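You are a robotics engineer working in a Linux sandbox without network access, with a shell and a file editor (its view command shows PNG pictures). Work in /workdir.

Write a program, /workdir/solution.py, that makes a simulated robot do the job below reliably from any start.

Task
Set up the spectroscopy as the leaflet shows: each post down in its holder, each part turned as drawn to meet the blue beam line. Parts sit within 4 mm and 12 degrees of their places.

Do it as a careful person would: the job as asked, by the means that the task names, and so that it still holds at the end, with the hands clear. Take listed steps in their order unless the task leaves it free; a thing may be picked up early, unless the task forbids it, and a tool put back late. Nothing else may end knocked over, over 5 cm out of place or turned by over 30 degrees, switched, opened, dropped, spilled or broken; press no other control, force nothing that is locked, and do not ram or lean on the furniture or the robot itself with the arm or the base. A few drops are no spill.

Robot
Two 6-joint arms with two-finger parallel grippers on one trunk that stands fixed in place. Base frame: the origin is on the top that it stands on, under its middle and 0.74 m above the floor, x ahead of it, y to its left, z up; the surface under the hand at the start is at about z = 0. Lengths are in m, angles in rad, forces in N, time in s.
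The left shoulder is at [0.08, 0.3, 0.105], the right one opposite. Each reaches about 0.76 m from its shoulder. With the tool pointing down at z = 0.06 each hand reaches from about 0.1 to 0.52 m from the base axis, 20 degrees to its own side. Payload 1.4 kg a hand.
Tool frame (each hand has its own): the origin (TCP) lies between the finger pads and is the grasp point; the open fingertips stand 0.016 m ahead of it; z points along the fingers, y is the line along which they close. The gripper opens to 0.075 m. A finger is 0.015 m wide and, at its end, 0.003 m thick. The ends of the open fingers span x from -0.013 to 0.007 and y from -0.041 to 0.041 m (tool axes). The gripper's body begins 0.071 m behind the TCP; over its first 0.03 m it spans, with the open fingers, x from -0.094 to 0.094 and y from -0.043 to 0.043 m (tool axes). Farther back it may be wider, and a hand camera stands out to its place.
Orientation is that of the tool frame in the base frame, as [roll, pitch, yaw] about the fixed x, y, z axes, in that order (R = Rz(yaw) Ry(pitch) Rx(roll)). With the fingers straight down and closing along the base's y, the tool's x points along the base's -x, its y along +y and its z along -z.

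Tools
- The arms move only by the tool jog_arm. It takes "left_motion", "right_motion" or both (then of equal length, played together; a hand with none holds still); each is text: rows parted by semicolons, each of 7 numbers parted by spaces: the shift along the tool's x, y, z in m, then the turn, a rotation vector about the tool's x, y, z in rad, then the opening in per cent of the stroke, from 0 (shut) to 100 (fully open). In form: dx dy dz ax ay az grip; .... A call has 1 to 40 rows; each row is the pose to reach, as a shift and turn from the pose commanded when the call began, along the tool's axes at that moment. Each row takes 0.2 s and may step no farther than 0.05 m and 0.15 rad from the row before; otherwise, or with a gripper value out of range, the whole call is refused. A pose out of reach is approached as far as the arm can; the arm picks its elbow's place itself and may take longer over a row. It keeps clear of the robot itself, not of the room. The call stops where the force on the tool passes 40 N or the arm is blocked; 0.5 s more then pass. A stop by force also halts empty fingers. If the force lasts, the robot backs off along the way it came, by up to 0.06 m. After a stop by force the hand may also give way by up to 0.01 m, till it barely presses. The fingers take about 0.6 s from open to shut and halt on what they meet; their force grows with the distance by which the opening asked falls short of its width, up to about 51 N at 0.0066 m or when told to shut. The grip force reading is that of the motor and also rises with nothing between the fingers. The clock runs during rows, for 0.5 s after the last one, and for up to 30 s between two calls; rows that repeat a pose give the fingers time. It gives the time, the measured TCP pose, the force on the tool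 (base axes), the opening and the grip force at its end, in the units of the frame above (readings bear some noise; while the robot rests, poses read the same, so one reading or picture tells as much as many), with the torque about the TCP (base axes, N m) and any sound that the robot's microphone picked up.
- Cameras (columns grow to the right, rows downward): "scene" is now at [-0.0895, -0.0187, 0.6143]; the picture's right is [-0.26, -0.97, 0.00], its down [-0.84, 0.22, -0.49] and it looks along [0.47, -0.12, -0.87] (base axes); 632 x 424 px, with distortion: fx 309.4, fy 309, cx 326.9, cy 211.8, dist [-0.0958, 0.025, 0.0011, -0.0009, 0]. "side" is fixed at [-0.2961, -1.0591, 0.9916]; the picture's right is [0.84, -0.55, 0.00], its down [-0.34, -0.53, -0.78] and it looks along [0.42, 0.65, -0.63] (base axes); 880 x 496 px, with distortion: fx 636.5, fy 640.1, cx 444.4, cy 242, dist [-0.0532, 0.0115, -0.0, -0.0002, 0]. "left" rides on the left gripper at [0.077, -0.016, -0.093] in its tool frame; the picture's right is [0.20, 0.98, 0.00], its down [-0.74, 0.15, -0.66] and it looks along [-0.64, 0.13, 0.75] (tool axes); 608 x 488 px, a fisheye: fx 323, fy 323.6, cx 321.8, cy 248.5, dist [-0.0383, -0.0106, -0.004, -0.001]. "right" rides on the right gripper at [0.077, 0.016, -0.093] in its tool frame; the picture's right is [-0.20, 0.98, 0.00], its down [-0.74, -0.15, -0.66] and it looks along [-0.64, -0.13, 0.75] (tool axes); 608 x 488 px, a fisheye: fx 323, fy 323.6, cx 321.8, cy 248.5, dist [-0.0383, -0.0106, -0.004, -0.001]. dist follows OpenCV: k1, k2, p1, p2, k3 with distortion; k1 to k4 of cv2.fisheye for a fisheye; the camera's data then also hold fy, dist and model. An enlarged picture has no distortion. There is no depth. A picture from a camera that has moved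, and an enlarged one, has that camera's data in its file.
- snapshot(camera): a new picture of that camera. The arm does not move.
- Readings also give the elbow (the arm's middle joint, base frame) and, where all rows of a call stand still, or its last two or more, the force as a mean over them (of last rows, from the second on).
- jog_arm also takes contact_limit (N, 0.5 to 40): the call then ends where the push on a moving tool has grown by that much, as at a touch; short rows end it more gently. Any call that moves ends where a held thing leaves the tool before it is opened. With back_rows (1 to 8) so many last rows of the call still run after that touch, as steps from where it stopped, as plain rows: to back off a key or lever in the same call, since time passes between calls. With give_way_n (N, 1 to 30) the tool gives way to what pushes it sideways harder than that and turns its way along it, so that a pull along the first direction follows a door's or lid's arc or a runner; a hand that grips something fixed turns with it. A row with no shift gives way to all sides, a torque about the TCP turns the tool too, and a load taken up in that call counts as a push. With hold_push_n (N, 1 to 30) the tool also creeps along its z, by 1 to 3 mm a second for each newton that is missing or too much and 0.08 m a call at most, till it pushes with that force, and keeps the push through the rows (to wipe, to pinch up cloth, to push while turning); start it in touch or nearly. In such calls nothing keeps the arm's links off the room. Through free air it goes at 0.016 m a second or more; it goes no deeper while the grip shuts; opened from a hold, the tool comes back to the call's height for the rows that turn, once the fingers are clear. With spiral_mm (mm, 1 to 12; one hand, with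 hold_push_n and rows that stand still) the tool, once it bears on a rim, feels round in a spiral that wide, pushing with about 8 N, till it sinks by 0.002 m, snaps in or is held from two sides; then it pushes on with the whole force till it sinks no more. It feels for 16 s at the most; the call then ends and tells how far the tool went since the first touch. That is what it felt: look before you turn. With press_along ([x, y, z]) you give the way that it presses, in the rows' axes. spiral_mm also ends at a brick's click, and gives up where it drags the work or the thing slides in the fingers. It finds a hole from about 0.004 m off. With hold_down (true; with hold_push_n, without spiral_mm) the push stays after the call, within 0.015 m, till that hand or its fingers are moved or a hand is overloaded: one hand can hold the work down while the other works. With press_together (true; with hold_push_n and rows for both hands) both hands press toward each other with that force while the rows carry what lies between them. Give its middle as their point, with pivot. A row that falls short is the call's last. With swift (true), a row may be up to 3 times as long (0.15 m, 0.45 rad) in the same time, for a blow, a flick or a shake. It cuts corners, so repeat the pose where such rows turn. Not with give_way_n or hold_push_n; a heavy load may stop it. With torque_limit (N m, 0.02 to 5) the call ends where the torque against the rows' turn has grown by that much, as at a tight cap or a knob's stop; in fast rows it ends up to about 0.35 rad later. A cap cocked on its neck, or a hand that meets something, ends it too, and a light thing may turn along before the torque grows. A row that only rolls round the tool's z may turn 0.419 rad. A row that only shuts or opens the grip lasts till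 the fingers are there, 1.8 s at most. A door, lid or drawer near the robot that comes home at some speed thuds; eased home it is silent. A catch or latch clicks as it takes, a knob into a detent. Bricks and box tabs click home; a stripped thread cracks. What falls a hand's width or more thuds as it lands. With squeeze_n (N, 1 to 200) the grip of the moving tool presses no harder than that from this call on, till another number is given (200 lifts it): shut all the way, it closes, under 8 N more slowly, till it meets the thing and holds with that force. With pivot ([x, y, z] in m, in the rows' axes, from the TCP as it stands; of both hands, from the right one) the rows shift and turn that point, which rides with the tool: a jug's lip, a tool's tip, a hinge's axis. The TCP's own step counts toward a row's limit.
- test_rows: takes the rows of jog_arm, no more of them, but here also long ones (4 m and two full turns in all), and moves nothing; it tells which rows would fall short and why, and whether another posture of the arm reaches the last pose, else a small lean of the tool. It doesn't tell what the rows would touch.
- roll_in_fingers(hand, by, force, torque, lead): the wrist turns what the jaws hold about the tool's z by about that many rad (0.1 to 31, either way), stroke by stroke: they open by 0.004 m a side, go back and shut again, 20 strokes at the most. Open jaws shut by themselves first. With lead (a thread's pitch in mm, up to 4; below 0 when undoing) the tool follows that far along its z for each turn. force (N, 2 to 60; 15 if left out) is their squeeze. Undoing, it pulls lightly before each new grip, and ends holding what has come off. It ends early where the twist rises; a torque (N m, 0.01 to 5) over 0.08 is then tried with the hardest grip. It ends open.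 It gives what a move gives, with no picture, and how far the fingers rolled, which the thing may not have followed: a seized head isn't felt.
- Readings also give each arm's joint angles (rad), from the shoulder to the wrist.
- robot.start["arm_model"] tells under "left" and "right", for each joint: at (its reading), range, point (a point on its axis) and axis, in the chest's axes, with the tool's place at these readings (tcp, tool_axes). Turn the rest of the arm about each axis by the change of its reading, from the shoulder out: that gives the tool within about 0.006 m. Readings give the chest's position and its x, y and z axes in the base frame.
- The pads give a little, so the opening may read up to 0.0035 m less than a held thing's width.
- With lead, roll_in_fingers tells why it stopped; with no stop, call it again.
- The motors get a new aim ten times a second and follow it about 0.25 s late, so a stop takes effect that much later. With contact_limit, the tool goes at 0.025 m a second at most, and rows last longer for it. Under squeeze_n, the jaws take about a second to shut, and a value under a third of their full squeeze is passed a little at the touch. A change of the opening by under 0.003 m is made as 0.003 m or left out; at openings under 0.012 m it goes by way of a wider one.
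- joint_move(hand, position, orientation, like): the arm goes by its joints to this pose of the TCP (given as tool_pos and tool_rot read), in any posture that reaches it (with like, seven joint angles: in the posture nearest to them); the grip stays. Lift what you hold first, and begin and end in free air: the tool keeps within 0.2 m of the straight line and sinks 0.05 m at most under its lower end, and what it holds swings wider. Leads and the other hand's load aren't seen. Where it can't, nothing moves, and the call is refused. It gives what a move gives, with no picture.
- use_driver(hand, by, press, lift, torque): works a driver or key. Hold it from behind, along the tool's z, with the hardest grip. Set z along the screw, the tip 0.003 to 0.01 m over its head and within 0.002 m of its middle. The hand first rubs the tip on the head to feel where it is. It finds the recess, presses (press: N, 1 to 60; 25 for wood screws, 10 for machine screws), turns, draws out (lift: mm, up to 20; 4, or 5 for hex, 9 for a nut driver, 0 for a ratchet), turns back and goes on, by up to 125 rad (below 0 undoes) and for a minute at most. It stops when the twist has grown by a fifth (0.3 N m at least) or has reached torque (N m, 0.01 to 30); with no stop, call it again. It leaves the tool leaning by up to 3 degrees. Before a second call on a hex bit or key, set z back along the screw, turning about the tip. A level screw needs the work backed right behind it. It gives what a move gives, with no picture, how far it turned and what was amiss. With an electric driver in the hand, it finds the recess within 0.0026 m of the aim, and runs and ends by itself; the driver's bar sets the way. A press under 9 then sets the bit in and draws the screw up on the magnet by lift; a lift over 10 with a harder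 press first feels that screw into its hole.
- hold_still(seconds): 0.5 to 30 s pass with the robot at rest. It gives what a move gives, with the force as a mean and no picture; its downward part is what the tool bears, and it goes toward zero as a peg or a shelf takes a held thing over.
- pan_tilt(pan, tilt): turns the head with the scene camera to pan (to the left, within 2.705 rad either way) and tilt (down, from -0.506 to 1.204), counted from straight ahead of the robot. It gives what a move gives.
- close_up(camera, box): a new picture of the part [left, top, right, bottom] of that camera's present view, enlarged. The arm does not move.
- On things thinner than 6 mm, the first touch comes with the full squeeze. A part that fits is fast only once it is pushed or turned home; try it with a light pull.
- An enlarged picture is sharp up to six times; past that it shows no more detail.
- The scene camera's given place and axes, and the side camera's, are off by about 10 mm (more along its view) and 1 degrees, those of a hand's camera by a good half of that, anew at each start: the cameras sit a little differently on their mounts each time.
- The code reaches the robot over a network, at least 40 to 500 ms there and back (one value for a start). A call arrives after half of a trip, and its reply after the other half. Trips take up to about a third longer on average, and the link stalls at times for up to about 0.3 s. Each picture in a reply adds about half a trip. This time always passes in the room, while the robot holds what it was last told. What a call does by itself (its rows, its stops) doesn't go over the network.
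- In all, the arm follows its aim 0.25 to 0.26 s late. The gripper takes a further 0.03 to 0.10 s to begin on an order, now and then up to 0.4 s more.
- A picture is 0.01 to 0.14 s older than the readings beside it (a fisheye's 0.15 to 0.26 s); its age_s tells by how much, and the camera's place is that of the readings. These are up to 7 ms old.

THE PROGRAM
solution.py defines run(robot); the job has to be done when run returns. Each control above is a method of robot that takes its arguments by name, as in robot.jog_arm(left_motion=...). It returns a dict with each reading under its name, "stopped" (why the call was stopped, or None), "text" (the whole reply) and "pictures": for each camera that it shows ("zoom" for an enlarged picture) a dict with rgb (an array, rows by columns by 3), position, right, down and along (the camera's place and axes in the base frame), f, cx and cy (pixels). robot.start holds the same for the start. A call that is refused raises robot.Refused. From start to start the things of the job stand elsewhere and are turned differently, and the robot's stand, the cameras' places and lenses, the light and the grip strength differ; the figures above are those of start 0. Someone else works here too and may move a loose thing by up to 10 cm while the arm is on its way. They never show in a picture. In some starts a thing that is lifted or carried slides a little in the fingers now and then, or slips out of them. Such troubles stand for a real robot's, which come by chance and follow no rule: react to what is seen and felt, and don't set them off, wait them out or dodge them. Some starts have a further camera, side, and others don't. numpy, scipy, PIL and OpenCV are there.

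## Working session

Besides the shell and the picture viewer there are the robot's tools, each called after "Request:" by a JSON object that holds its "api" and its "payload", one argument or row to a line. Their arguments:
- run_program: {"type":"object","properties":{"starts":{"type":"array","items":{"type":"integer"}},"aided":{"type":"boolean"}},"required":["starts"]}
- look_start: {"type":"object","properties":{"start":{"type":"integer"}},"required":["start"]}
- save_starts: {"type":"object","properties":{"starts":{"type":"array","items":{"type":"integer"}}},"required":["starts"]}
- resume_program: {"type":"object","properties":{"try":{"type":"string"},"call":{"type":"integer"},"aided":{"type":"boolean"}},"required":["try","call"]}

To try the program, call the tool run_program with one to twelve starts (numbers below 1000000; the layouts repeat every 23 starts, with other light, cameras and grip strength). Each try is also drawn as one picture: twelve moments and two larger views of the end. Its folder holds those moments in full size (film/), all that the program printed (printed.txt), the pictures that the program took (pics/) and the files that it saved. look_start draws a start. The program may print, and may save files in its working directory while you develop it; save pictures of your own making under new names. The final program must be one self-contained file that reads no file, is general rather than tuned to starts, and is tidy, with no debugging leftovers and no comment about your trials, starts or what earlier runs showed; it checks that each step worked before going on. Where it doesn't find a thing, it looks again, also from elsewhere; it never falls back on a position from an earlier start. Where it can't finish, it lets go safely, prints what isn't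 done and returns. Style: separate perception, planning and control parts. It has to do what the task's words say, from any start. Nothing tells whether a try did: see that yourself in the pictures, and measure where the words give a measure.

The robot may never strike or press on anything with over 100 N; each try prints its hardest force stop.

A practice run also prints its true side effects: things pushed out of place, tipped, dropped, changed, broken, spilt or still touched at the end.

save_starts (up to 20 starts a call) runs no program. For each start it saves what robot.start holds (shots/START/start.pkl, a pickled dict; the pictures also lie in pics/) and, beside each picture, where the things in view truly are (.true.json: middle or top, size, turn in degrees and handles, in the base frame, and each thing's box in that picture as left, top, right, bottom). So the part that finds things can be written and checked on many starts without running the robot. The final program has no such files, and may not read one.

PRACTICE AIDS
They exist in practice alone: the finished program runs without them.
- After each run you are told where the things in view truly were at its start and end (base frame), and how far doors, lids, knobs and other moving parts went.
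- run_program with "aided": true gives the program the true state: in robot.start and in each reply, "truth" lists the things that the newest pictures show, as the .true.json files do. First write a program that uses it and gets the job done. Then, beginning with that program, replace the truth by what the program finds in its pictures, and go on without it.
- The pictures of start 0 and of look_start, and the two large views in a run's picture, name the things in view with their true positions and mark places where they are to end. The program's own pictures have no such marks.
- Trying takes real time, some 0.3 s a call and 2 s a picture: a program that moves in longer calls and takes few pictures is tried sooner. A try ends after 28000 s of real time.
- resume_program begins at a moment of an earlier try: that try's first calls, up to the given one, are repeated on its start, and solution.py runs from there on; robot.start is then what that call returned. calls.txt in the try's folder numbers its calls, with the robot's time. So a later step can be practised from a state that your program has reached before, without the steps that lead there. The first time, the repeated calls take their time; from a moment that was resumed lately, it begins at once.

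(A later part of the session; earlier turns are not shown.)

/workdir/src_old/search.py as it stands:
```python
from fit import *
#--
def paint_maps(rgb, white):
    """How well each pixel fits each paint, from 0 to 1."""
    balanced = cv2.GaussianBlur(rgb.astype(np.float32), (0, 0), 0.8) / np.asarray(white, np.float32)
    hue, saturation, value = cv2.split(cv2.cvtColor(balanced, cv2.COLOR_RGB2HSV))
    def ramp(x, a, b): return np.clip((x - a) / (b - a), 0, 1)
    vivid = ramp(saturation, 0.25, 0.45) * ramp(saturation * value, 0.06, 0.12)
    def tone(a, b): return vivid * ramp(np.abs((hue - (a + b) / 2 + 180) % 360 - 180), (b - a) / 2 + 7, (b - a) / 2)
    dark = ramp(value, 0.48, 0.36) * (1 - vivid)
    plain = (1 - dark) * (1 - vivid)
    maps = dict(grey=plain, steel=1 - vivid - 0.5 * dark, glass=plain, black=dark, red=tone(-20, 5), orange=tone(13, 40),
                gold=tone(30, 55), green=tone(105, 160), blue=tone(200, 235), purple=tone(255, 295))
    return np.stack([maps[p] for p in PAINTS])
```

```bash
cd /workdir; cat src/view.py src/fit.py src/search.py
```

```text
from shape import *
#--
# ======================================================================
# Perception, part 1: pictures and their cameras
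# ======================================================================

PLUS = cv2.getStructuringElement(cv2.MORPH_CROSS, (3, 3))


class View:
    """One picture with its lens and the pose of its camera."""

    def __init__(self, picture):
        self.rgb = np.ascontiguousarray(picture["rgb"])
        self.size = self.rgb.shape[1::-1]
        self.focal = np.array([picture["f"], picture.get("fy", picture["f"])], float)
        self.centre = np.array([picture["cx"], picture["cy"]], float) - 0.5
        self.lens = picture.get("model") if picture.get("dist") is not None else None
        self.dist = np.asarray(picture["dist"], float) if self.lens else None
        left, _, right = np.linalg.svd(np.array([picture[k] for k in ("right", "down", "along")], float).T)
        self.stated = pose(picture["position"], left @ right)
        self.pose = self.stated
        self.maps, self.open_maps, self.open = {}, {}, np.ones(self.rgb.shape[:2], np.float32)

    def pixels(self, local):
        """Pixels of points given in the camera's frame."""
        x, y, z = local[..., 0], local[..., 1], local[..., 2]
        k = self.dist
        if self.lens == "fisheye":
            r = np.hypot(x, y) + 1e-12
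            t = np.minimum(np.arctan2(r, z), 1.45)
            t2 = t * t
            scale = t * (1 + t2 * (k[0] + t2 * (k[1] + t2 * (k[2] + t2 * k[3])))) / r
            x, y = x * scale, y * scale
        else:
            z = np.maximum(z, 1e-3)
            x, y = x / z, y / z
            if self.lens:
                r2 = np.minimum(x * x + y * y, 4.0)
                scale = 1 + r2 * (k[0] + r2 * (k[1] + r2 * k[4]))
                x, y = (x * scale + 2 * k[2] * x * y + k[3] * (r2 + 2 * x * x),
                        y * scale + k[2] * (r2 + 2 * y * y) + 2 * k[3] * x * y)
        return np.stack([x, y], -1) * self.focal + self.centre

    def project(self, points):
        return self.pixels(apply(inverse(self.pose), points))

    def rays(self, pixels):
        """Unit directions of pixels, in the world."""
        flat = np.asarray(pixels, float).reshape(-1, 1, 2)
        matrix = np.array([[self.focal[0], 0, self.centre[0]], [0, self.focal[1], self.centre[1]], [0, 0, 1]])
        if self.lens == "fisheye":
            xy = cv2.fisheye.undistortPoints(flat, matrix, self.dist)
        else:
            xy = cv2.undistortPointsIter(flat, matrix, self.dist, None, None, (cv2.TERM_CRITERIA_COUNT, 20, 0))
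        local = unit(np.c_[xy.reshape(-1, 2), np.ones(len(flat))])
        return (local @ self.pose[:3, :3].T).reshape(np.shape(pixels)[:-1] + (3,))

    def on_level(self, pixels, height):
        """World points at a given height that the pixels show."""
        rays = self.rays(pixels)
        return self.pose[:3, 3] + rays * ((height - self.pose[2, 3]) / np.minimum(rays[..., 2:], -1e-3))

    def inside(self, pixels, border=2):
        return np.all((pixels >= border) & (pixels <= np.array(self.size) - 1 - border), axis=-1)

    def scale(self, point):
        """Pixels per metre at a point."""
        return self.focal[0] / np.linalg.norm(point - self.pose[:3, 3], axis=-1)

    @cached_property
    def balanced(self):
        """Colours as shares of the table's white."""
        width, height = self.size
        grid = np.mgrid[4:width:8, 4:height:8].reshape(2, -1).T
        spots, smooth = self.on_level(grid, 0.0), cv2.GaussianBlur(self.rgb.astype(np.float32), (0, 0), 0.8)
        on_table = (np.abs(spots[:, 0] - 0.33) < 0.33) & (np.abs(spots[:, 1]) < 0.7)
        colours = sample(smooth, grid[on_table] if on_table.sum() > 300 else grid) + 1
        bright = colours[colours.min(1) >= 0.45 * np.percentile(colours.min(1), 90)]
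        unclipped = bright[bright.max(1) < 248] if (bright.max(1) < 248).mean() > 0.05 else bright
        tint = np.median(unclipped / unclipped.mean(1, keepdims=True), axis=0)
        white = tint * np.percentile((colours / tint).max(1), 90)
        return np.where(smooth.min(2, keepdims=True) > 240, 1, smooth / white).astype(np.float32)

    @cached_property
    def edges(self):
        return edge_tensor(self.rgb, 1.0)

    def coarse(self, factor):
        """Maps of edges in eight directions and of the paints, that many times smaller."""
        def shrunk(image):
            return cv2.resize(image, None, fx=1 / factor, fy=1 / factor, interpolation=cv2.INTER_AREA)

        if factor not in self.maps:
            tensor, floor = edge_tensor(shrunk(self.rgb), 0.7)
            lines = []
            for angle in np.arange(8, dtype=np.float32) * np.float32(np.pi / 8):
                strength = np.maximum(across(tensor, np.cos(angle), np.sin(angle)) - floor / 2, 0)
                lines.append(cv2.dilate(strength / (strength + floor + 0.01), PLUS))
            clutter = cv2.GaussianBlur(np.mean(lines, axis=0), (0, 0), 3)
            lines = [cv2.GaussianBlur(line, (0, 0), 0.7) - 0.5 * clutter for line in lines]
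            self.maps[factor] = (120 * np.concatenate([lines, paint_fits(shrunk(self.balanced))])).astype(np.int8)
        if factor not in self.open_maps:
            self.open_maps[factor] = np.pad(self.maps[factor] * (shrunk(self.open) > 0.5), ((0, 0), (1, 1), (1, 1)))
        return self.open_maps[factor]

    def leave_out(self, clouds):
        """From now on, searches pass over the outlines of these clouds of points, and no others."""
        self.open, self.open_maps = np.ones_like(self.open), {}
        for cloud in clouds:
            if apply(inverse(self.pose), cloud)[:, 2].min() > 0.01:
                hull = cv2.convexHull(np.clip(self.project(cloud), -3000, 3000).round().astype(np.int32))
                cv2.fillConvexPoly(self.open, hull, 0)
        self.open = cv2.erode(self.open, PLUS)


def sample(image, pixels):
    """Bilinear values of an image at pixels (..., 2)."""
    flat = np.asarray(pixels, np.float32).reshape(-1, 2)
    grid = np.zeros(((len(flat) // 512 + 1) * 512, 2), np.float32)
    grid[:len(flat)] = flat
    values = cv2.remap(image, grid.reshape(-1, 512, 2), None, cv2.INTER_LINEAR, borderMode=cv2.BORDER_REPLICATE)
    return values.reshape((-1,) + image.shape[2:])[:len(flat)].reshape(np.shape(pixels)[:-1] + image.shape[2:])


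def edge_tensor(rgb, blur):
    """Products of the colour gradients, and the strength up to which an edge may be mere grain."""
    image = cv2.GaussianBlur(np.log(rgb.astype(np.float32) + 25), (0, 0), blur)
    grey = image.mean(2, keepdims=True)
    image = grey + 1.5 * (image - grey)
    dx, dy = (cv2.Scharr(image, -1, *way, scale=blur / 32) for way in ((1, 0), (0, 1)))
    tensor = np.stack([(dx * dx).sum(2), (dx * dy).sum(2), (dy * dy).sum(2)], -1)
    strength = (tensor[..., 0] + tensor[..., 2])[::3, ::3]
    return tensor, 1.5 * float(np.sqrt(np.percentile(np.r_[strength[strength > 1e-9], 0], 40))) + 0.004


def across(tensor, nx, ny):
    """Strength of an edge whose normal is (nx, ny)."""
    normal = tensor[..., 0] * nx * nx + 2 * tensor[..., 1] * nx * ny + tensor[..., 2] * ny * ny
    return np.sqrt(np.maximum(3.5 * normal - 2.5 * (tensor[..., 0] + tensor[..., 2]), 0))


def ramp(value, start, end):
    return np.clip((value - start) / (end - start), 0, 1)


def paint_fits(colours):
    """How well balanced colours (rows, columns, 3) fit each of the paints, from 0 to 1."""
    hue, saturation, value = cv2.split(cv2.cvtColor(colours, cv2.COLOR_RGB2HSV))
    vivid = ramp(saturation, 0.25, 0.45) * ramp(saturation * value, 0.06, 0.12)
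    dark = ramp(value, 0.48, 0.36) * (1 - vivid)
    plain = (1 - dark) * (1 - vivid)
    fits = dict(grey=plain, steel=1 - vivid - 0.5 * dark, glass=plain, black=dark)
    for paint, (low, high) in dict(red=(-20, 5), orange=(13, 40), gold=(30, 55), green=(105, 160),
                                   blue=(200, 235), purple=(255, 295)).items():
        off = np.abs(wrap(hue - (low + high) / 2, 360)) - (high - low) / 2
        fits[paint] = vivid * ramp(off, 7, 0)
    return np.stack([fits[paint] for paint in PAINTS])
from view import *
from body import *
#--
# ======================================================================
# Perception, part 2: fitting a shape to a picture
# ======================================================================

def hidden(view, points, blockers):
    """Which points lie outside the picture or behind one of the blockers (things, or rows of balls)."""
    eye = view.pose[:3, 3]
    result = ~view.inside(view.project(points))
    rays, depth = unit(points - eye), np.linalg.norm(points - eye, axis=1)
    for blocker in blockers:
        is_thing = isinstance(blocker, Thing)
        balls = np.r_[blocker.centre, blocker.shape.radius + MM][None] if is_thing else blocker
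        along = np.clip(rays @ (balls[:, :3] - eye).T, 0, depth[:, None])
        distance = ((balls[:, :3] - eye) ** 2).sum(1) - 2 * along * (rays @ (balls[:, :3] - eye).T) + along ** 2
        behind = (distance < balls[:, 3] ** 2).any(1) & ~result
        if is_thing and behind.any():
            back = inverse(blocker.pose)
            behind[behind] = blocker.shape.hides(apply(back, points[behind]), apply(back, eye), blocker.halo)
        result |= behind
    return result


class EdgeMatches:
    """For each edge point of a shape in sight, the picture's edges along its normal."""

    def __init__(self, view, shape, where, reach, blockers):
        numbers, contour = shape.seen_edges(apply(inverse(where), view.pose[:3, 3]))
        points = apply(where, shape.edge[numbers])
        pixels = view.project(points)
        tangent = view.project(points + MM * shape.edge_along[numbers] @ where[:3, :3].T) - pixels
        length = np.minimum(np.linalg.norm(tangent, axis=1) / (MM * view.scale(points)), 1)
        weight = length * np.where(contour, 1.0, 0.6 * shape.edge_sharp[numbers])
        keep = (length > 0.2) & ~hidden(view, points, blockers)
        self.in_sight = weight[keep].sum() / (weight.sum() + 1e-9)
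        self.points, self.pixels, self.weight = shape.edge[numbers[keep]], pixels[keep], weight[keep]
        self.normal = unit(tangent[keep])[:, ::-1] * (1, -1)
        tensor, floor = view.edges
        steps = np.arange(-np.ceil(reach) - 1, np.ceil(reach) + 1.1)
        spots = self.pixels[:, None] + steps[:, None] * self.normal[:, None]
        profile = across(sample(tensor, spots), self.normal[:, :1], self.normal[:, 1:])
        before, here, after = profile[:, :-2], profile[:, 1:-1], profile[:, 2:]
        peak = np.maximum(np.where((here > before) & (here >= after), here, 0) - floor, 0)
        bend = np.maximum(2 * here - before - after, 1e-9)
        self.offset = steps[1:-1] + np.clip(0.5 * (after - before) / bend, -0.5, 0.5)
        self.clear, self.strong = peak / (peak + floor), peak / (peak + 0.08)

    def share_met(self, spread, at=0.0):
        met = (self.clear * np.exp(-0.5 * ((self.offset - at) / spread) ** 2)).max(1, initial=0)
        return float(met @ self.weight / (self.weight.sum() + 1e-9))


def pose_error(where, reference, middle):
    """Shift of a shape's middle and its turn, from a reference pose, in the world's axes."""
    return np.r_[apply(where, middle) - apply(reference, middle), turn_vector(where[:3, :3] @ reference[:3, :3].T)]


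def belief(reference, shifts, turns, axes=np.eye(3)):
    """A pose that is expected, with its information matrix from the spreads along and about the axes."""
    frame = np.kron(np.eye(2), axes)
    return reference, frame @ np.diag(np.r_[shifts * np.ones(3), turns * np.ones(3)] ** -2.0) @ frame.T


def fit_pose(view, shape, where, beliefs, blockers, reach=4 * MM):
    """Moves a shape till its edges lie on the picture's. Gives the pose and its information matrix."""
    first = max(reach * view.scale(apply(where, shape.middle)), 2.5)
    for pixel_reach in np.r_[np.geomspace(first, 2, 2 + int(np.log(first / 2) / 0.45)), 2]:
        matches = EdgeMatches(view, shape, where, pixel_reach, blockers)
        spread = pixel_reach / 2.5
        for _ in range(3):
            centre, points = apply(where, shape.middle), apply(where, matches.points)
            pixels = view.project(points + 1e-4 * np.r_[[np.zeros(3)], np.eye(3)][:, None])
            slope = (((pixels[1:] - pixels[0]) * matches.normal).sum(2) / 1e-4).T
            slope = np.c_[slope, np.cross(points - centre, slope)]
            miss = matches.offset - ((pixels[0] - matches.pixels) * matches.normal).sum(1, keepdims=True)
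            vote = (matches.clear * (0.15 + matches.strong) * np.exp(-0.5 * (miss / spread) ** 2)) ** 2
            total = vote.sum(1) + 1e-12
            weight = 0.5 * matches.weight * np.sqrt(total) / (np.sqrt(total) + 0.15) / (1 + spread ** 2)
            information = slope.T @ (slope * weight[:, None])
            pull = slope.T @ (weight * (vote * miss).sum(1) / total)
            for reference, strength in beliefs:
                information = information + strength
                pull = pull - strength @ pose_error(where, reference, shape.middle)
            step = np.linalg.solve(information + np.diag([3e3] * 3 + [5] * 3), pull)
            where = shifted(turned_about(where, centre, turn(step[3:])), step[:3])
    return where, information


def likeness(view, shape, where, blockers):
    """How well the picture bears a pose out, from 0 to 1, and the share of the shape that is in sight."""
    spread = np.clip(0.5 * MM * view.scale(apply(where, shape.middle)), 0.8, 2.0)
    matches = EdgeMatches(view, shape, where, 6 * spread, blockers)
    chance = np.mean([matches.share_met(spread, at * spread) for at in (-5, -3.5, 3.5, 5)])
    edges = max(matches.share_met(spread) - 0.6 * chance, 0) / (1 - 0.6 * chance)
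    numbers, slant = shape.seen_skin(apply(inverse(where), view.pose[:3, 3]))
    points = apply(where, shape.skin[numbers])
    weight = slant * PAINT_WEIGHTS[shape.skin_paint[numbers]] * ~hidden(view, points, blockers)
    fits = paint_fits(sample(view.balanced, view.project(points))[None])[shape.skin_paint[numbers], 0,
                                                                         np.arange(len(numbers))]
    paint = float(fits @ weight / (weight.sum() + 1e-9))
    return edges * paint * ramp(matches.in_sight, 0.05, 0.3), matches.in_sight
from fit import *
#--
# ======================================================================
# Perception, part 3: searching a picture for a shape
# ======================================================================

def scan(view, shape, turns, spot, grain, steps=7):
    """Tries a shape, lying in each of the turns, at places round a spot on its level.

    Gives (score, pose) for the best place of each turn."""
    turns, eye = np.asarray(turns), view.pose[:3, 3]
    origins = np.c_[spot[:2] - (turns @ shape.middle)[:, :2], spot[2] - (turns[:, 2] @ shape.corners.T).min(1)]
    glances = [shape.glance(rotation.T @ (eye - origin)) for rotation, origin in zip(turns, origins)]
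    edges, faces = (np.array(column) for column in zip(*glances))
    count, back = edges.shape[1], turns.swapaxes(1, 2)
    points = np.concatenate([shape.edge[edges], shape.skin[faces]], 1) @ back + origins[:, None]
    factor = max(1.0, 1.3 ** round(np.log(0.5 * grain * view.scale(points.mean((0, 1)))) / np.log(1.3)))
    maps = view.coarse(factor)
    pixels, by_x, by_y = ((view.project(points + grain * axis) + 0.5) / factor + 1 for axis in (0, X, Y))
    tangent = (view.project(points[:, :count] + MM * shape.edge_along[edges] @ back) + 0.5) / factor + 1
    tangent -= pixels[:, :count]
    direction = np.round(np.arctan2(-tangent[..., 0], tangent[..., 1]) * 8 / np.pi).astype(int) % 8
    layer = np.c_[direction, 8 + shape.skin_paint[faces]] * maps[0].size
    shifts = np.mgrid[-steps:steps + 1, -steps:steps + 1].reshape(2, -1).astype(np.float32)
    index = layer[..., None].astype(np.int32)
    for k, stride, size in ((0, 1, maps.shape[2]), (1, maps.shape[2], maps.shape[1])):
        slopes = np.stack([by_x[..., k] - pixels[..., k], by_y[..., k] - pixels[..., k], pixels[..., k]], -1)
        places = slopes.astype(np.float32) @ np.r_[shifts, np.ones_like(shifts[:1])]
        index = index + np.clip(places, 0, size - 1).astype(np.int32) * np.int32(stride)
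    values = maps.ravel().take(index)
    scores = np.maximum(values[:, :count].mean(1, np.float32), 0) * values[:, count:].mean(1, np.float32) / 120 ** 2
    best = scores.argmax(1)
    return [(scores[k, b], pose(origins[k] + grain * np.r_[shifts[:, b], 0], turns[k])) for k, b in enumerate(best)]


def best_guesses(guesses, shape, twins, count):
    """The best of the scored poses, leaving out those close to a better one."""
    kept = []
    for guess in sorted(guesses, key=lambda g: -g[0])[:40 * count]:
        errors = [pose_error(guess[1] @ twin, other[1], shape.middle) for other in kept for twin in twins]
        if all(np.linalg.norm(e[:3]) > 0.2 * shape.radius or np.linalg.norm(e[3:]) > 0.4 for e in errors):
            kept.append(guess)
            if len(kept) == count:
                break
    return kept


def shows_paint(view, paint, points, radius):
    """Whether the picture has some of that paint (None: some edges) within a radius of each point."""
    maps, reach = view.coarse(1.3 ** 2), radius * view.scale(points) / 1.3 ** 2
    found = maps[8 + PAINTS.index(paint)] > 70 if paint else maps[:8].max(0) > 40
    sums, pixels = cv2.integral(found.astype(np.uint8)), view.project(points) / 1.3 ** 2 + 1
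    (left, top), (right, bottom) = (np.clip(pixels + s * reach[:, None], 0, found.shape[::-1]).astype(int).T
                                    for s in SIGNS)
    area = sums[bottom, right] - sums[top, right] - sums[bottom, left] + sums[top, left]
    return area * (radius / reach) ** 2 > 60 * MM ** 2


def board_dots(view, board):
    """Pixels of the dark dots seen on and about the board, found in a picture as from above."""
    grid = np.mgrid[-140:141:1 / 1.5, -180:181:1 / 1.5][::-1] * MM
    pixels = view.project(apply(board, np.stack([*grid, np.full_like(grid[0], DOTS[0, 2])], -1)))
    flat = sample(np.log(view.rgb.astype(np.float32).mean(2) + 8), pixels)
    disc = cv2.getStructuringElement(cv2.MORPH_ELLIPSE, (17, 17))
    depth = cv2.morphologyEx(cv2.GaussianBlur(flat, (0, 0), 1), cv2.MORPH_CLOSE, disc) - flat
    stats = cv2.connectedComponentsWithStats(((depth > 0.22) & view.inside(pixels)).astype(np.uint8))[2]
    dots = []
    for x, y, width, height, area in stats[1:]:
        if max(25, 0.6 * width * height) < area < 130 and max(width, height) < min(16, 1.6 * min(width, height)):
            patch = np.s_[max(y - 1, 0):y + height + 1, max(x - 1, 0):x + width + 1]
            weight = 1 - np.exp(-depth[patch])
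            weight = np.maximum(weight - 0.3 * weight.max(), 0)[..., None]
            dots.append((pixels[patch] * weight).sum((0, 1)) / weight.sum())
    return np.reshape(dots, (-1, 2))


def fit_dots(view, board, reach=7 * MM, least=12, spreads=(0.03, 0.1)):
    """The board's pose in the camera's frame and the middle of the dots that gave it, or None."""
    dots, start = board_dots(view, board), inverse(view.pose) @ board
    if len(dots) < least:
        return None
    tree, local = cKDTree(dots), start
    for tolerance in (reach, 0.6 * reach, 2.5 * MM, 1.2 * MM, 0.7 * MM):
        points = apply(local, DOTS)
        distance, nearest = tree.query(view.pixels(points))
        met = distance < np.maximum(tolerance * view.focal[0] / np.linalg.norm(points, axis=1), 0.8)
        if met.sum() < least:
            return None
        middle = DOTS[met].mean(0)

        def moved(x):
            return start @ pose(middle) @ nudge(x) @ pose(-middle)

        def misses(x):
            pixels = view.pixels(apply(moved(x), DOTS[met]))
            return np.r_[(pixels - dots[nearest[met]]).ravel(), 0.3 * x / np.repeat(spreads, 3)]

        local = moved(least_squares(misses, np.zeros(6), loss="soft_l1", f_scale=0.5, x_scale=[0.1] * 3 + [1] * 3,
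                                    max_nfev=12).x)
    on_board = np.all(np.abs(apply(inverse(board), view.on_level(dots, DOTS[0, 2]))[:, :2]) < (0.15, 0.11), axis=1)
    return (local, middle) if met.sum() > 0.45 * on_board.sum() else None
```

```bash
cd /workdir; cat src/world.py src/plan.py src/goals.py
```

```text
from search import *
#--
# ======================================================================
# Perception, part 4: what stands on the table, and where
# ======================================================================

IN_STAND, ON_CELL_REST = 4 * MM, 7.5 * MM
LEVELS = (0.0, IN_STAND, ON_CELL_REST, 12 * MM, BOARD_TOP, 26 * MM, HOLDER_FLOOR)
TABLE_AREA = ((-0.1, 0.72), (-0.8, 0.8))
SURE = 0.48


class World:
    def __init__(self, feet):
        self.feet = [Thing(ARM_FOOT, pose(foot), halo=5 * MM) for foot in feet]
        self.plate, self.holders, self.stands, self.leaflet, self.parts = None, [], [], [], []
        self.trodden = []

    @property
    def board(self):
        return self.plate.pose

    def put_board(self, where):
        self.plate = Thing(PLATE, where)
        self.holders = [Thing(HOLDER, where @ pose((*seat, 0))) for seat in HOLDERS]

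    def things(self, but=()):
        plates = [self.plate] if self.plate else []
        return [thing for thing in plates + self.holders + self.stands + self.leaflet + self.feet + self.parts
                if thing not in but]

    def under(self, part):
        """The things that a part lies on or in."""
        foot = part.centre * (1, 1, 0) + Z * lowest(part.shape, part.pose)
        return [thing for thing in self.things(but=[part])
                if thing.shape.distances(apply(inverse(thing.pose), foot[None]))[0] < 4 * MM and thing.centre[2] < part.centre[2]]

    def levels(self, kind, where):
        """Heights on which a part in about this pose could rest."""
        centre, on_post = apply(where, kind.shape.centre_of_mass), kind.has_post and where[2, 2] > 0.95
        for support in [self.plate] + self.stands:
            if np.all(np.abs(apply(inverse(support.pose), centre)[:2]) < support.shape.high[:2]):
                levels = [support.shape.high[2]]
                if support is self.plate:
                    near = min(np.linalg.norm((holder.pose - where)[:2, 3]) for holder in self.holders) < 12 * MM
                    return [HOLDER_FLOOR] if near and on_post else levels
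                if support.shape is STANDS[2]:
                    return [ON_CELL_REST] if kind.name == "cell" else levels
                return levels + [IN_STAND] * bool(on_post)
        return [0.0]


def lowest(shape, where):
    return apply(where, shape.corners)[:, 2].min()


def grid_over(area, step):
    (x0, x1), (y0, y1) = area
    return np.array([(x, y, 0) for x in np.arange(x0 + step / 2, x1 + step / 2, step)
                     for y in np.arange(y0 + step / 2, y1 + step / 2, step)])


def area_round(point, reach):
    return [(value - reach, value + reach) for value in point[:2]]


def best_views(views, points, radius):
    """For each point the number of the view that shows its surroundings best, or -1."""
    rooms = []
    for view in views:
        pixels, scale = view.project(points), view.scale(points)
        room = np.minimum(pixels, view.size - pixels).min(1) / scale
        rooms.append(np.where(room > 0, np.minimum(room / radius, 1) ** 2 * scale + room, 0))
    return np.where(np.max(rooms, axis=0) > 0, np.argmax(rooms, axis=0), -1)


def guesses_in(views, shape, paint, turns, area, grain, blockers, twins, count):
    """The likeliest poses of a shape in an area of the table, each with the view that shows it best."""
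    spots = grid_over(area, 14 * grain)
    height = np.mean([(rotation @ shape.middle)[2] - lowest(shape, pose(rotation=rotation)) for rotation in turns])
    numbers, guesses = best_views(views, spots + height * Z, shape.radius + 7 * grain), []
    for number, view in enumerate(views):
        own = spots[numbers == number]
        if len(own):
            own = own[shows_paint(view, paint, own + height * Z, 7 * grain + 0.5 * shape.radius)]
            for spot in own[~hidden(view, own + (height + 0.04) * Z, blockers)]:
                for first in range(0, len(turns), 100):
                    guesses += scan(view, shape, turns[first:first + 100], spot, grain)
    guesses = [where for _, where in best_guesses(guesses, shape, twins, count)]
    middles = np.reshape([apply(where, shape.middle) for where in guesses], (-1, 3))
    return [(views[n], where) for n, where in zip(best_views(views, middles, shape.radius), guesses) if n >= 0]


def find_fixture(views, shape, paint, turns, area, grain, blockers, slack):
    """Score and pose of something that stands flat on the table."""
    found = [(0.0, None)]
    for view, where in guesses_in(views, shape, paint, turns, area, grain, [], [np.eye(4)], 5):
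        flat = belief(where, (0.03, 0.03, slack), (slack, slack, 0.5))
        where = fit_pose(view, shape, where, [flat], blockers, 1.4 * grain)[0]
        found.append((likeness(view, shape, where, blockers)[0], where))
    return max(found, key=lambda pair: pair[0])


def flattened(where):
    return pose(where[:3, 3] * (1, 1, 0), turn(Z * heading(where)))


def ball_clouds(balls):
    return [ball[:3] + ball[3] * np.r_[SLAB_NORMALS, -SLAB_NORMALS] for ball in balls]


def find_fixtures(world, views, robot_balls):
    """Finds the leaflet and the stands, which the hands have to keep clear of."""
    turns = [turn(Z * angle) for angle in np.arange(-0.3, 0.31, 0.05)]
    score, where = find_fixture(views, LEAFLET, None, turns, ((0.47, 0.7), (-0.55, 0.55)), 9 * MM, [robot_balls], 2 * MM)
    world.leaflet = [Thing(LEAFLET, flattened(where))] if score > 0.1 else []
    world.stands = []
    for shape in STANDS:
        things, grain = world.things(), max(3 * MM, shape.radius / 18)
        for view in views:
            view.leave_out(ball_clouds(robot_balls) + [cloud for thing in things for cloud in thing.clouds()])
        score, where = find_fixture(views, shape, "black", spins(30, np.pi), ((0.05, 0.68), (-0.75, 0.75)), grain,
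                                    things + [robot_balls], 2 * MM)
        if score > 0.1:
            world.stands.append(Thing(shape, flattened(where)))


def settle_guess(world, view, kind, where, blockers):
    """Fits a guessed pose on each level that could bear it. Gives the best score and the part."""
    shape, eye, fits = kind.shape, view.pose[:3, 3], []
    ray = eye - apply(where, shape.middle)
    starts = [(level, shifted(where, ray * (level - lowest(shape, where)) / ray[2])) for level in LEVELS]
    for start in [p for level, p in starts if np.abs(np.subtract(world.levels(kind, p), level)).min() < 1e-4] or [where]:
        fit = fit_pose(view, shape, start, [belief(start, (0.01, 0.01, 1.5 * MM), (0.02, 0.02, 0.3))], blockers)
        fits.append((likeness(view, shape, fit[0], blockers)[0], *fit))
    best = max(fits, key=lambda fit: fit[0])
    if best[0] > 0.08:
        fit = fit_pose(view, shape, best[1], [belief(best[1], (0.01, 0.01, 5 * MM), 0.25)], blockers, 6 * MM)
        best = max(best, (0.88 * likeness(view, shape, fit[0], blockers)[0], *fit), key=lambda fit: fit[0])
    part = Thing(shape, best[1], kind)
    part.information = best[2]
    return best[0], part


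def overlaps(part, others):
    """Whether a part would stand where one of the other things is."""
    points = apply(part.pose, part.shape.skin[::5])
    return any(np.linalg.norm(part.centre - other.centre) < 0.4 * (part.shape.radius + other.shape.radius)
               or (other.shape.distances(apply(inverse(other.pose), points)) < -MM).mean() > 0.1 for other in others)


def turns_of(kind, thoroughness):
    """Orientations to try: the usual ways to stand, then the other ways, then any."""
    if thoroughness < 2:
        rests = kind.other_rests if thoroughness else kind.usual_rests
    else:
        heights = 1 - (2 * np.arange(40) + 1) / 40
        rests = [turn_between(np.r_[np.sqrt(1 - h * h) * np.array([np.cos(2.4 * k), np.sin(2.4 * k)]), h], Z)
                 for k, h in enumerate(heights)]
    count = 16 if thoroughness == 2 else 28
    return [spin @ rest for rest in rests
            for spin in (spins(count // kind.fold, 2 * np.pi / kind.fold) if abs(rest[2, 2]) > 0.99 else spins(count))]


def search_parts(world, views, kind, wanted, blockers, area=TABLE_AREA, thoroughness=0):
    """Scored finds of a kind of part that are not among the world's parts yet, the best first."""
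    turns, things = turns_of(kind, thoroughness), world.things()
    if not turns:
        return []
    lookalikes = world.parts + (world.holders + world.feet if kind.paint in (None, "black") else [])
    clouds = [cloud for thing in lookalikes for cloud in thing.clouds()]
    for blocker in blockers:
        clouds += blocker.clouds() if isinstance(blocker, Thing) else ball_clouds(blocker)
    for view in views:
        view.leave_out(clouds)
    guesses = guesses_in(views, kind.shape, kind.paint, turns, area, 3 * MM, world.leaflet, kind.symmetries,
                         3 + 3 * wanted + 4 * thoroughness)
    finds = []
    for score, part in sorted((settle_guess(world, view, kind, where, things + blockers) for view, where in guesses),
                              key=lambda find: -find[0]):
        if not overlaps(part, world.parts + world.feet + [other for _, other in finds]):
            finds.append((score, part))
    return finds


def loosened(information, shift, twist):
    return np.linalg.inv(np.linalg.inv(information + np.eye(6)) + np.diag(np.repeat([shift, twist], 3) ** 2))


def refit(view, part, blockers, shift=3 * MM):
    """Fits a part anew in another picture, whose camera may be off by shift.

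    Gives the score, the share in sight and the part as it is seen now."""
    expected = (part.pose, loosened(part.information, shift, 0.006))
    again = Thing(part.shape, part.pose, part.kind)
    again.pose, again.information = fit_pose(view, part.shape, part.pose, [expected], blockers, 2 * shift + MM)
    return *likeness(view, part.shape, again.pose, blockers), again


def missing_kinds(world):
    """How many of each kind of part are not known, coloured kinds first, as they are easiest to tell."""
    kinds = sorted(KINDS.values(), key=lambda kind: kind.paint in (None, "black"))
    counts = [sum(name == kind.name for _, name, _, _ in STEPS) - sum(part.kind is kind for part in world.parts)
              for kind in kinds]
    return [(kind, count) for kind, count in zip(kinds, counts) if count > 0]


def find_missing(world, searched, standpoints, thoroughness, area=TABLE_AREA):
    """Adds the missing parts that one standpoint shows beyond doubt, or that two of them agree on.

    A standpoint is a list of views from one place, with what blocks their sight."""
    for views, blockers in searched:
        for kind, count in missing_kinds(world):
            for score, part in search_parts(world, views, kind, count, blockers, area, thoroughness)[:count + 2]:
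                seconds = []
                for other_views, other_blockers in standpoints if score > 0.15 else []:
                    number = best_views(other_views, part.centre[None], part.shape.radius)[0]
                    if other_views is not views and number >= 0 and other_views[number].scale(part.centre) > 550:
                        seconds.append(refit(other_views[number], part, world.things() + other_blockers))
                second, _, again = max((s for s in seconds if s[1] > 0.3), key=lambda s: s[0], default=(0, 0, part))
                trace('cand', kind.name, thoroughness, score, second, part)
                if count and (score > SURE or (second > 0.22 and score + second > 0.6)):
                    world.parts.append(again if second > 0.22 else part)
                    count -= 1
from space import *
#--
# ======================================================================
# Planning, part 2: grasps, and the transfers that take a part to its place
# ======================================================================

BACK = 38 * MM
GAP = 16 * MM
TRANSFER_COST = 3.0


class Grasp:
    """A pose of the tool in a part's frame."""

    def __init__(self, tool, width, cost):
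        self.tool, self.width, self.cost = tool, width, cost
        self.opening = min(width + GAP, STROKE)


@lru_cache(maxsize=None)
def grasps_of(kind):
    """Every way, in steps of 15 degrees, to bring the fingers to one of a kind's grips."""
    grasps, camera = [], pose((0.077, 0, -0.094))
    for point, axis, width, cost in kind.grips:
        balls = np.concatenate([hand_balls(width + 3 * MM, camera)] + [
            hand_balls(width + GAP / 2, camera) - (0, 0, back, 0) for back in (6 * MM, 14 * MM, 25 * MM, BACK)])
        first = unit(np.cross(axis, X if abs(axis[0]) < 0.9 else Y))
        for closing in (axis, -axis):
            for angle in np.arange(24) * np.pi / 12:
                along = turn(axis * angle) @ first
                axes = np.c_[np.cross(closing, along), closing, along]
                tool = pose(point - axes @ PAD, axes)
                gaps = kind.shape.distances(apply(tool, balls[:, :3])) - 1.2 * balls[:, 3]
                if gaps.min() > 1.0 * MM and (along[2] < 0.3 or not kind.has_post or not kind.stands):
                    grasps.append(Grasp(tool, width, cost))
    return grasps


class Place:
    """A pose in which a part may be left: in a holder (by number), on a carrier, or loose."""

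    def __init__(self, where, cost=0.0, holder=None, carriers=(), final=False):
        self.pose, self.cost, self.holder, self.carriers, self.final = where, cost, holder, carriers, final
        self.lift = 41 * MM if holder is not None else 30 * MM
        self.q = self.seated = self.lifted = None


class Transfer:
    def __init__(self, arm, grasp, source, target, cost, swing=None):
        self.arm, self.grasp, self.source, self.target, self.cost, self.swing = arm, grasp, source, target, cost, swing


def holder_of(world, part):
    """Number of the holder that a part's post is in, or None."""
    local = inverse(world.board) @ part.pose
    distances = np.linalg.norm(HOLDERS - local[:2, 3], axis=1)
    inside = part.kind.has_post and distances.min() < 5 * MM and local[2, 2] > 0.98 and local[2, 3] < HOLDER_TOP - 5 * MM
    return int(distances.argmin()) if inside else None


def in_holder(world, number, yaw):
    return world.board @ pose((*HOLDERS[number], HOLDER_FLOOR), turn(Z * yaw))


class Planner:
    """Finds the cheapest chain of transfers that brings one part to one of its goals."""

    def __init__(self, world, arms, space_of, part, shunned):
        self.world, self.arms, self.space_of, self.part = world, arms, space_of, part
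        self.holder = next((arm for arm in arms if arm.held is part), None)
        self.grasps = grasps_of(part.kind) + ([Grasp(inverse(self.holder.hold), self.holder.grasp.width, 0.0)]
                                              if self.holder else [])
        self.own_costs = np.array([[grasp.cost + shunned.get((arm, grasp), 0) for grasp in self.grasps] for arm in arms])

    def rate(self, place):
        """Fills in what each grasp costs each arm at a place: to hold the part there, and to lift it too."""
        tools = place.pose @ np.array([grasp.tool for grasp in self.grasps])
        openings = np.array([grasp.opening for grasp in self.grasps])
        lean = np.arccos(np.clip(-tools[:, 2, 2], -1, 1))
        place.q, place.seated, place.lifted = np.zeros((2, len(tools), 6)), *np.full((2, 2, len(tools)), np.inf)
        for side, arm in enumerate(self.arms):
            space = self.space_of(arm, [self.part], place.carriers)
            q, margins = arm.model.solve(np.array([tools, tools @ pose(-Z * BACK), pose(Z * place.lift) @ tools]))
            margins = np.where(np.abs(q - q[0]).max(2) < 0.8, margins, -1)
            room, place.q[side] = np.full((3, len(tools)), -1.0), q[0]
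            for opening in np.unique(openings):
                numbers = np.flatnonzero((openings == opening) & (margins[:2].min(0) > 0.03) & (lean < 1.5))
                for k in range(3):
                    if len(numbers):
                        room[k, numbers] = space.clearance(q[k, numbers], opening)
                        numbers = numbers[room[k, numbers] > 3 * MM]
            for costs, count in ((place.seated, 2), (place.lifted, 3)):
                gap, margin = room[:count].min(0), margins[:count].min(0)
                cost = (lean / 0.9) ** 2 + 5 * ramp(gap, 15 * MM, 3 * MM) ** 2 + 1.5 * ramp(margin, 0.15, 0.03)
                costs[side] = np.where((gap > 3 * MM) & (margin > 0.03), cost + self.own_costs[side] / 2, np.inf)

    def is_free(self, where, margin, carriers=()):
        points = apply(where, self.part.shape.hull_points)
        return all(thing.shape.distances(apply(inverse(thing.pose), points)).min() > margin
                   for thing in self.world.things(but=[self.part, self.world.plate, *carriers])
                   if np.linalg.norm(thing.centre - points[0]) < thing.shape.radius + 0.15)

    def holder_places(self, number, yaws, cost):
        poses = [in_holder(self.world, number, yaw) for yaw in yaws]
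        return [Place(where, cost, number) for where in poses if self.is_free(where, 3 * MM, [self.world.holders[number]])]

    def table_places(self):
        """Places on free spots of the table, among the things that are known to stand on it."""
        shape, kind, things = self.part.shape, self.part.kind, self.world.things(but=[self.part])
        hull = ConvexHull(np.array([thing.centre[:2] for thing in things + [self.part]] + self.world.trodden)).equations
        spots = grid_over(((0.15, 0.55), (-0.6, 0.6)), 0.02)
        spots = spots[(spots[:, :2] @ hull[:, :2].T + hull[:, 2]).max(1) < 0]
        room = np.min([thing.shape.distances(apply(inverse(thing.pose), spots + Z * z)) for thing in things
                       for z in (0.02, 0.07)], axis=0)
        room = np.minimum(room - (0.02 if kind.has_post and kind.stands else shape.radius), 0.05)
        rest, chosen = kind.usual_rests[0], []
        for wish in (self.part.centre, (0.3, 0, 0), (0.35, 0.2, 0), (0.35, -0.2, 0)):
            spot = spots[np.argmax(room - 0.15 * np.linalg.norm(spots - wish, axis=1))]
            if all(np.linalg.norm(spot - other) > 0.06 for other in chosen):
                chosen.append(spot)
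        poses = [pose(spot - spin @ rest @ shape.middle * (1, 1, 0) - Z * lowest(shape, pose(rotation=rest)), spin @ rest)
                 for spot in chosen for spin in spins(8)]
        return [Place(where, 9.0 if kind.has_post and kind.stands else 1.5) for where in poses
                if self.is_free(where, 12 * MM)]

    def transfers(self, source, places):
        """The best transfer from a place to each of the others."""
        found = []
        for target in places:
            costs = source.lifted + target.lifted + 0.15 * np.abs(source.q - target.q).max(2)
            found.append((target, costs, None))
        ring = [place for place in places if source.holder is not None and place.holder == source.holder]
        for sign in SIGNS if source.seated is not source.lifted else ():
            swings = [(sign * (heading(place.pose) - heading(source.pose)) + 0.01) % (2 * np.pi) - 0.01 for place in ring]
            last, last_swing, worst = source, 0.0, source.seated
            for swing, target in sorted(zip(swings, ring), key=lambda pair: pair[0]):
                if swing - last_swing > 0.6:
                    break
                worst = np.where(np.abs(target.q - last.q).max(2) < 1.0, np.maximum(worst, target.seated), np.inf)
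                found.append((target, source.seated + worst + 0.2 * swing - 1.0, sign * swing))
                last, last_swing = target, swing
        for target, costs, swing in found:
            side, number = np.unravel_index(np.argmin(costs), costs.shape)
            if target is not source and np.isfinite(costs[side, number]):
                yield Transfer(self.arms[side], self.grasps[number], source, target,
                               TRANSFER_COST + costs[side, number] + target.cost, swing)

    def cheapest(self, start, places):
        for place in places:
            if place.q is None:
                self.rate(place)
        chains, done = {start: (0.0, [])}, set()
        while len(done) < len(chains):
            place = min((p for p in chains if p not in done), key=lambda p: chains[p][0])
            cost, chain = chains[place]
            if place.final:
                return cost, chain
            done.add(place)
            for transfer in self.transfers(place, places):
                if cost + transfer.cost < chains.get(transfer.target, (np.inf,))[0]:
                    chains[transfer.target] = (cost + transfer.cost, chain + [transfer])
        return np.inf, []

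    def start(self, carriers):
        start = Place(self.part.pose, holder=None if self.holder else holder_of(self.world, self.part), carriers=carriers)
        self.rate(start)
        if self.holder:
            start.seated = start.lifted = np.full_like(start.lifted, np.inf)
            start.lifted[self.arms.index(self.holder), -1] = 0
        return start

    def plan(self, goals, carriers=(), effort=2):
        """Cost and transfers to one of the goals, by way of other places only where that pays."""
        start, own = self.start(carriers), goals[0].holder
        places = list(goals)
        result = self.cheapest(start, places)
        if own is not None and (result[0] > TRANSFER_COST + 5 or start.holder == own):
            yaws = heading(inverse(self.world.board) @ goals[0].pose) + np.arange(12) * np.pi / 6
            places += self.holder_places(own, [yaw for k, yaw in enumerate(yaws) if k % (12 // self.part.kind.fold)], 0.0)
            result = self.cheapest(start, places)
        if result[0] > 2 * TRANSFER_COST + 7 and effort > 1:
            taken = [own] + [holder_of(self.world, part) for part in self.world.parts]
            for number in range(len(HOLDERS)) if self.part.kind.has_post else ():
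                if number not in taken:
                    places += self.holder_places(number, np.arange(6) * np.pi / 3, 1.0)
            result = self.cheapest(start, places + self.table_places())
        return result
from plan import *
#--
def goals_of(world, step, placed):
    """The places that meet a step of the leaflet, given the parts that earlier steps placed."""
    _, name, seat, degrees = step
    kind = KINDS[name]
    if kind.has_post:
        number = int(np.argmin(np.linalg.norm(HOLDERS - np.array(seat) * MM, axis=1)))
        return [Place(in_holder(world, number, np.radians(degrees)) @ twin, holder=number, final=True)
                for twin in kind.symmetries]
    carrier = placed[seat[0]]
    period = 2 * np.pi / carrier.kind.fold
    drawn = heading(world.board) + np.radians(degrees) - heading(carrier.pose)
    where = carrier.pose @ pose(Z * seat[1] * MM, turn(Z * period * round(drawn / period)))
    carriers = [carrier] + ([placed["cell"]] if name == "jacket" else [])
    return [Place(where @ twin, carriers=carriers, final=True) for twin in kind.symmetries]
```

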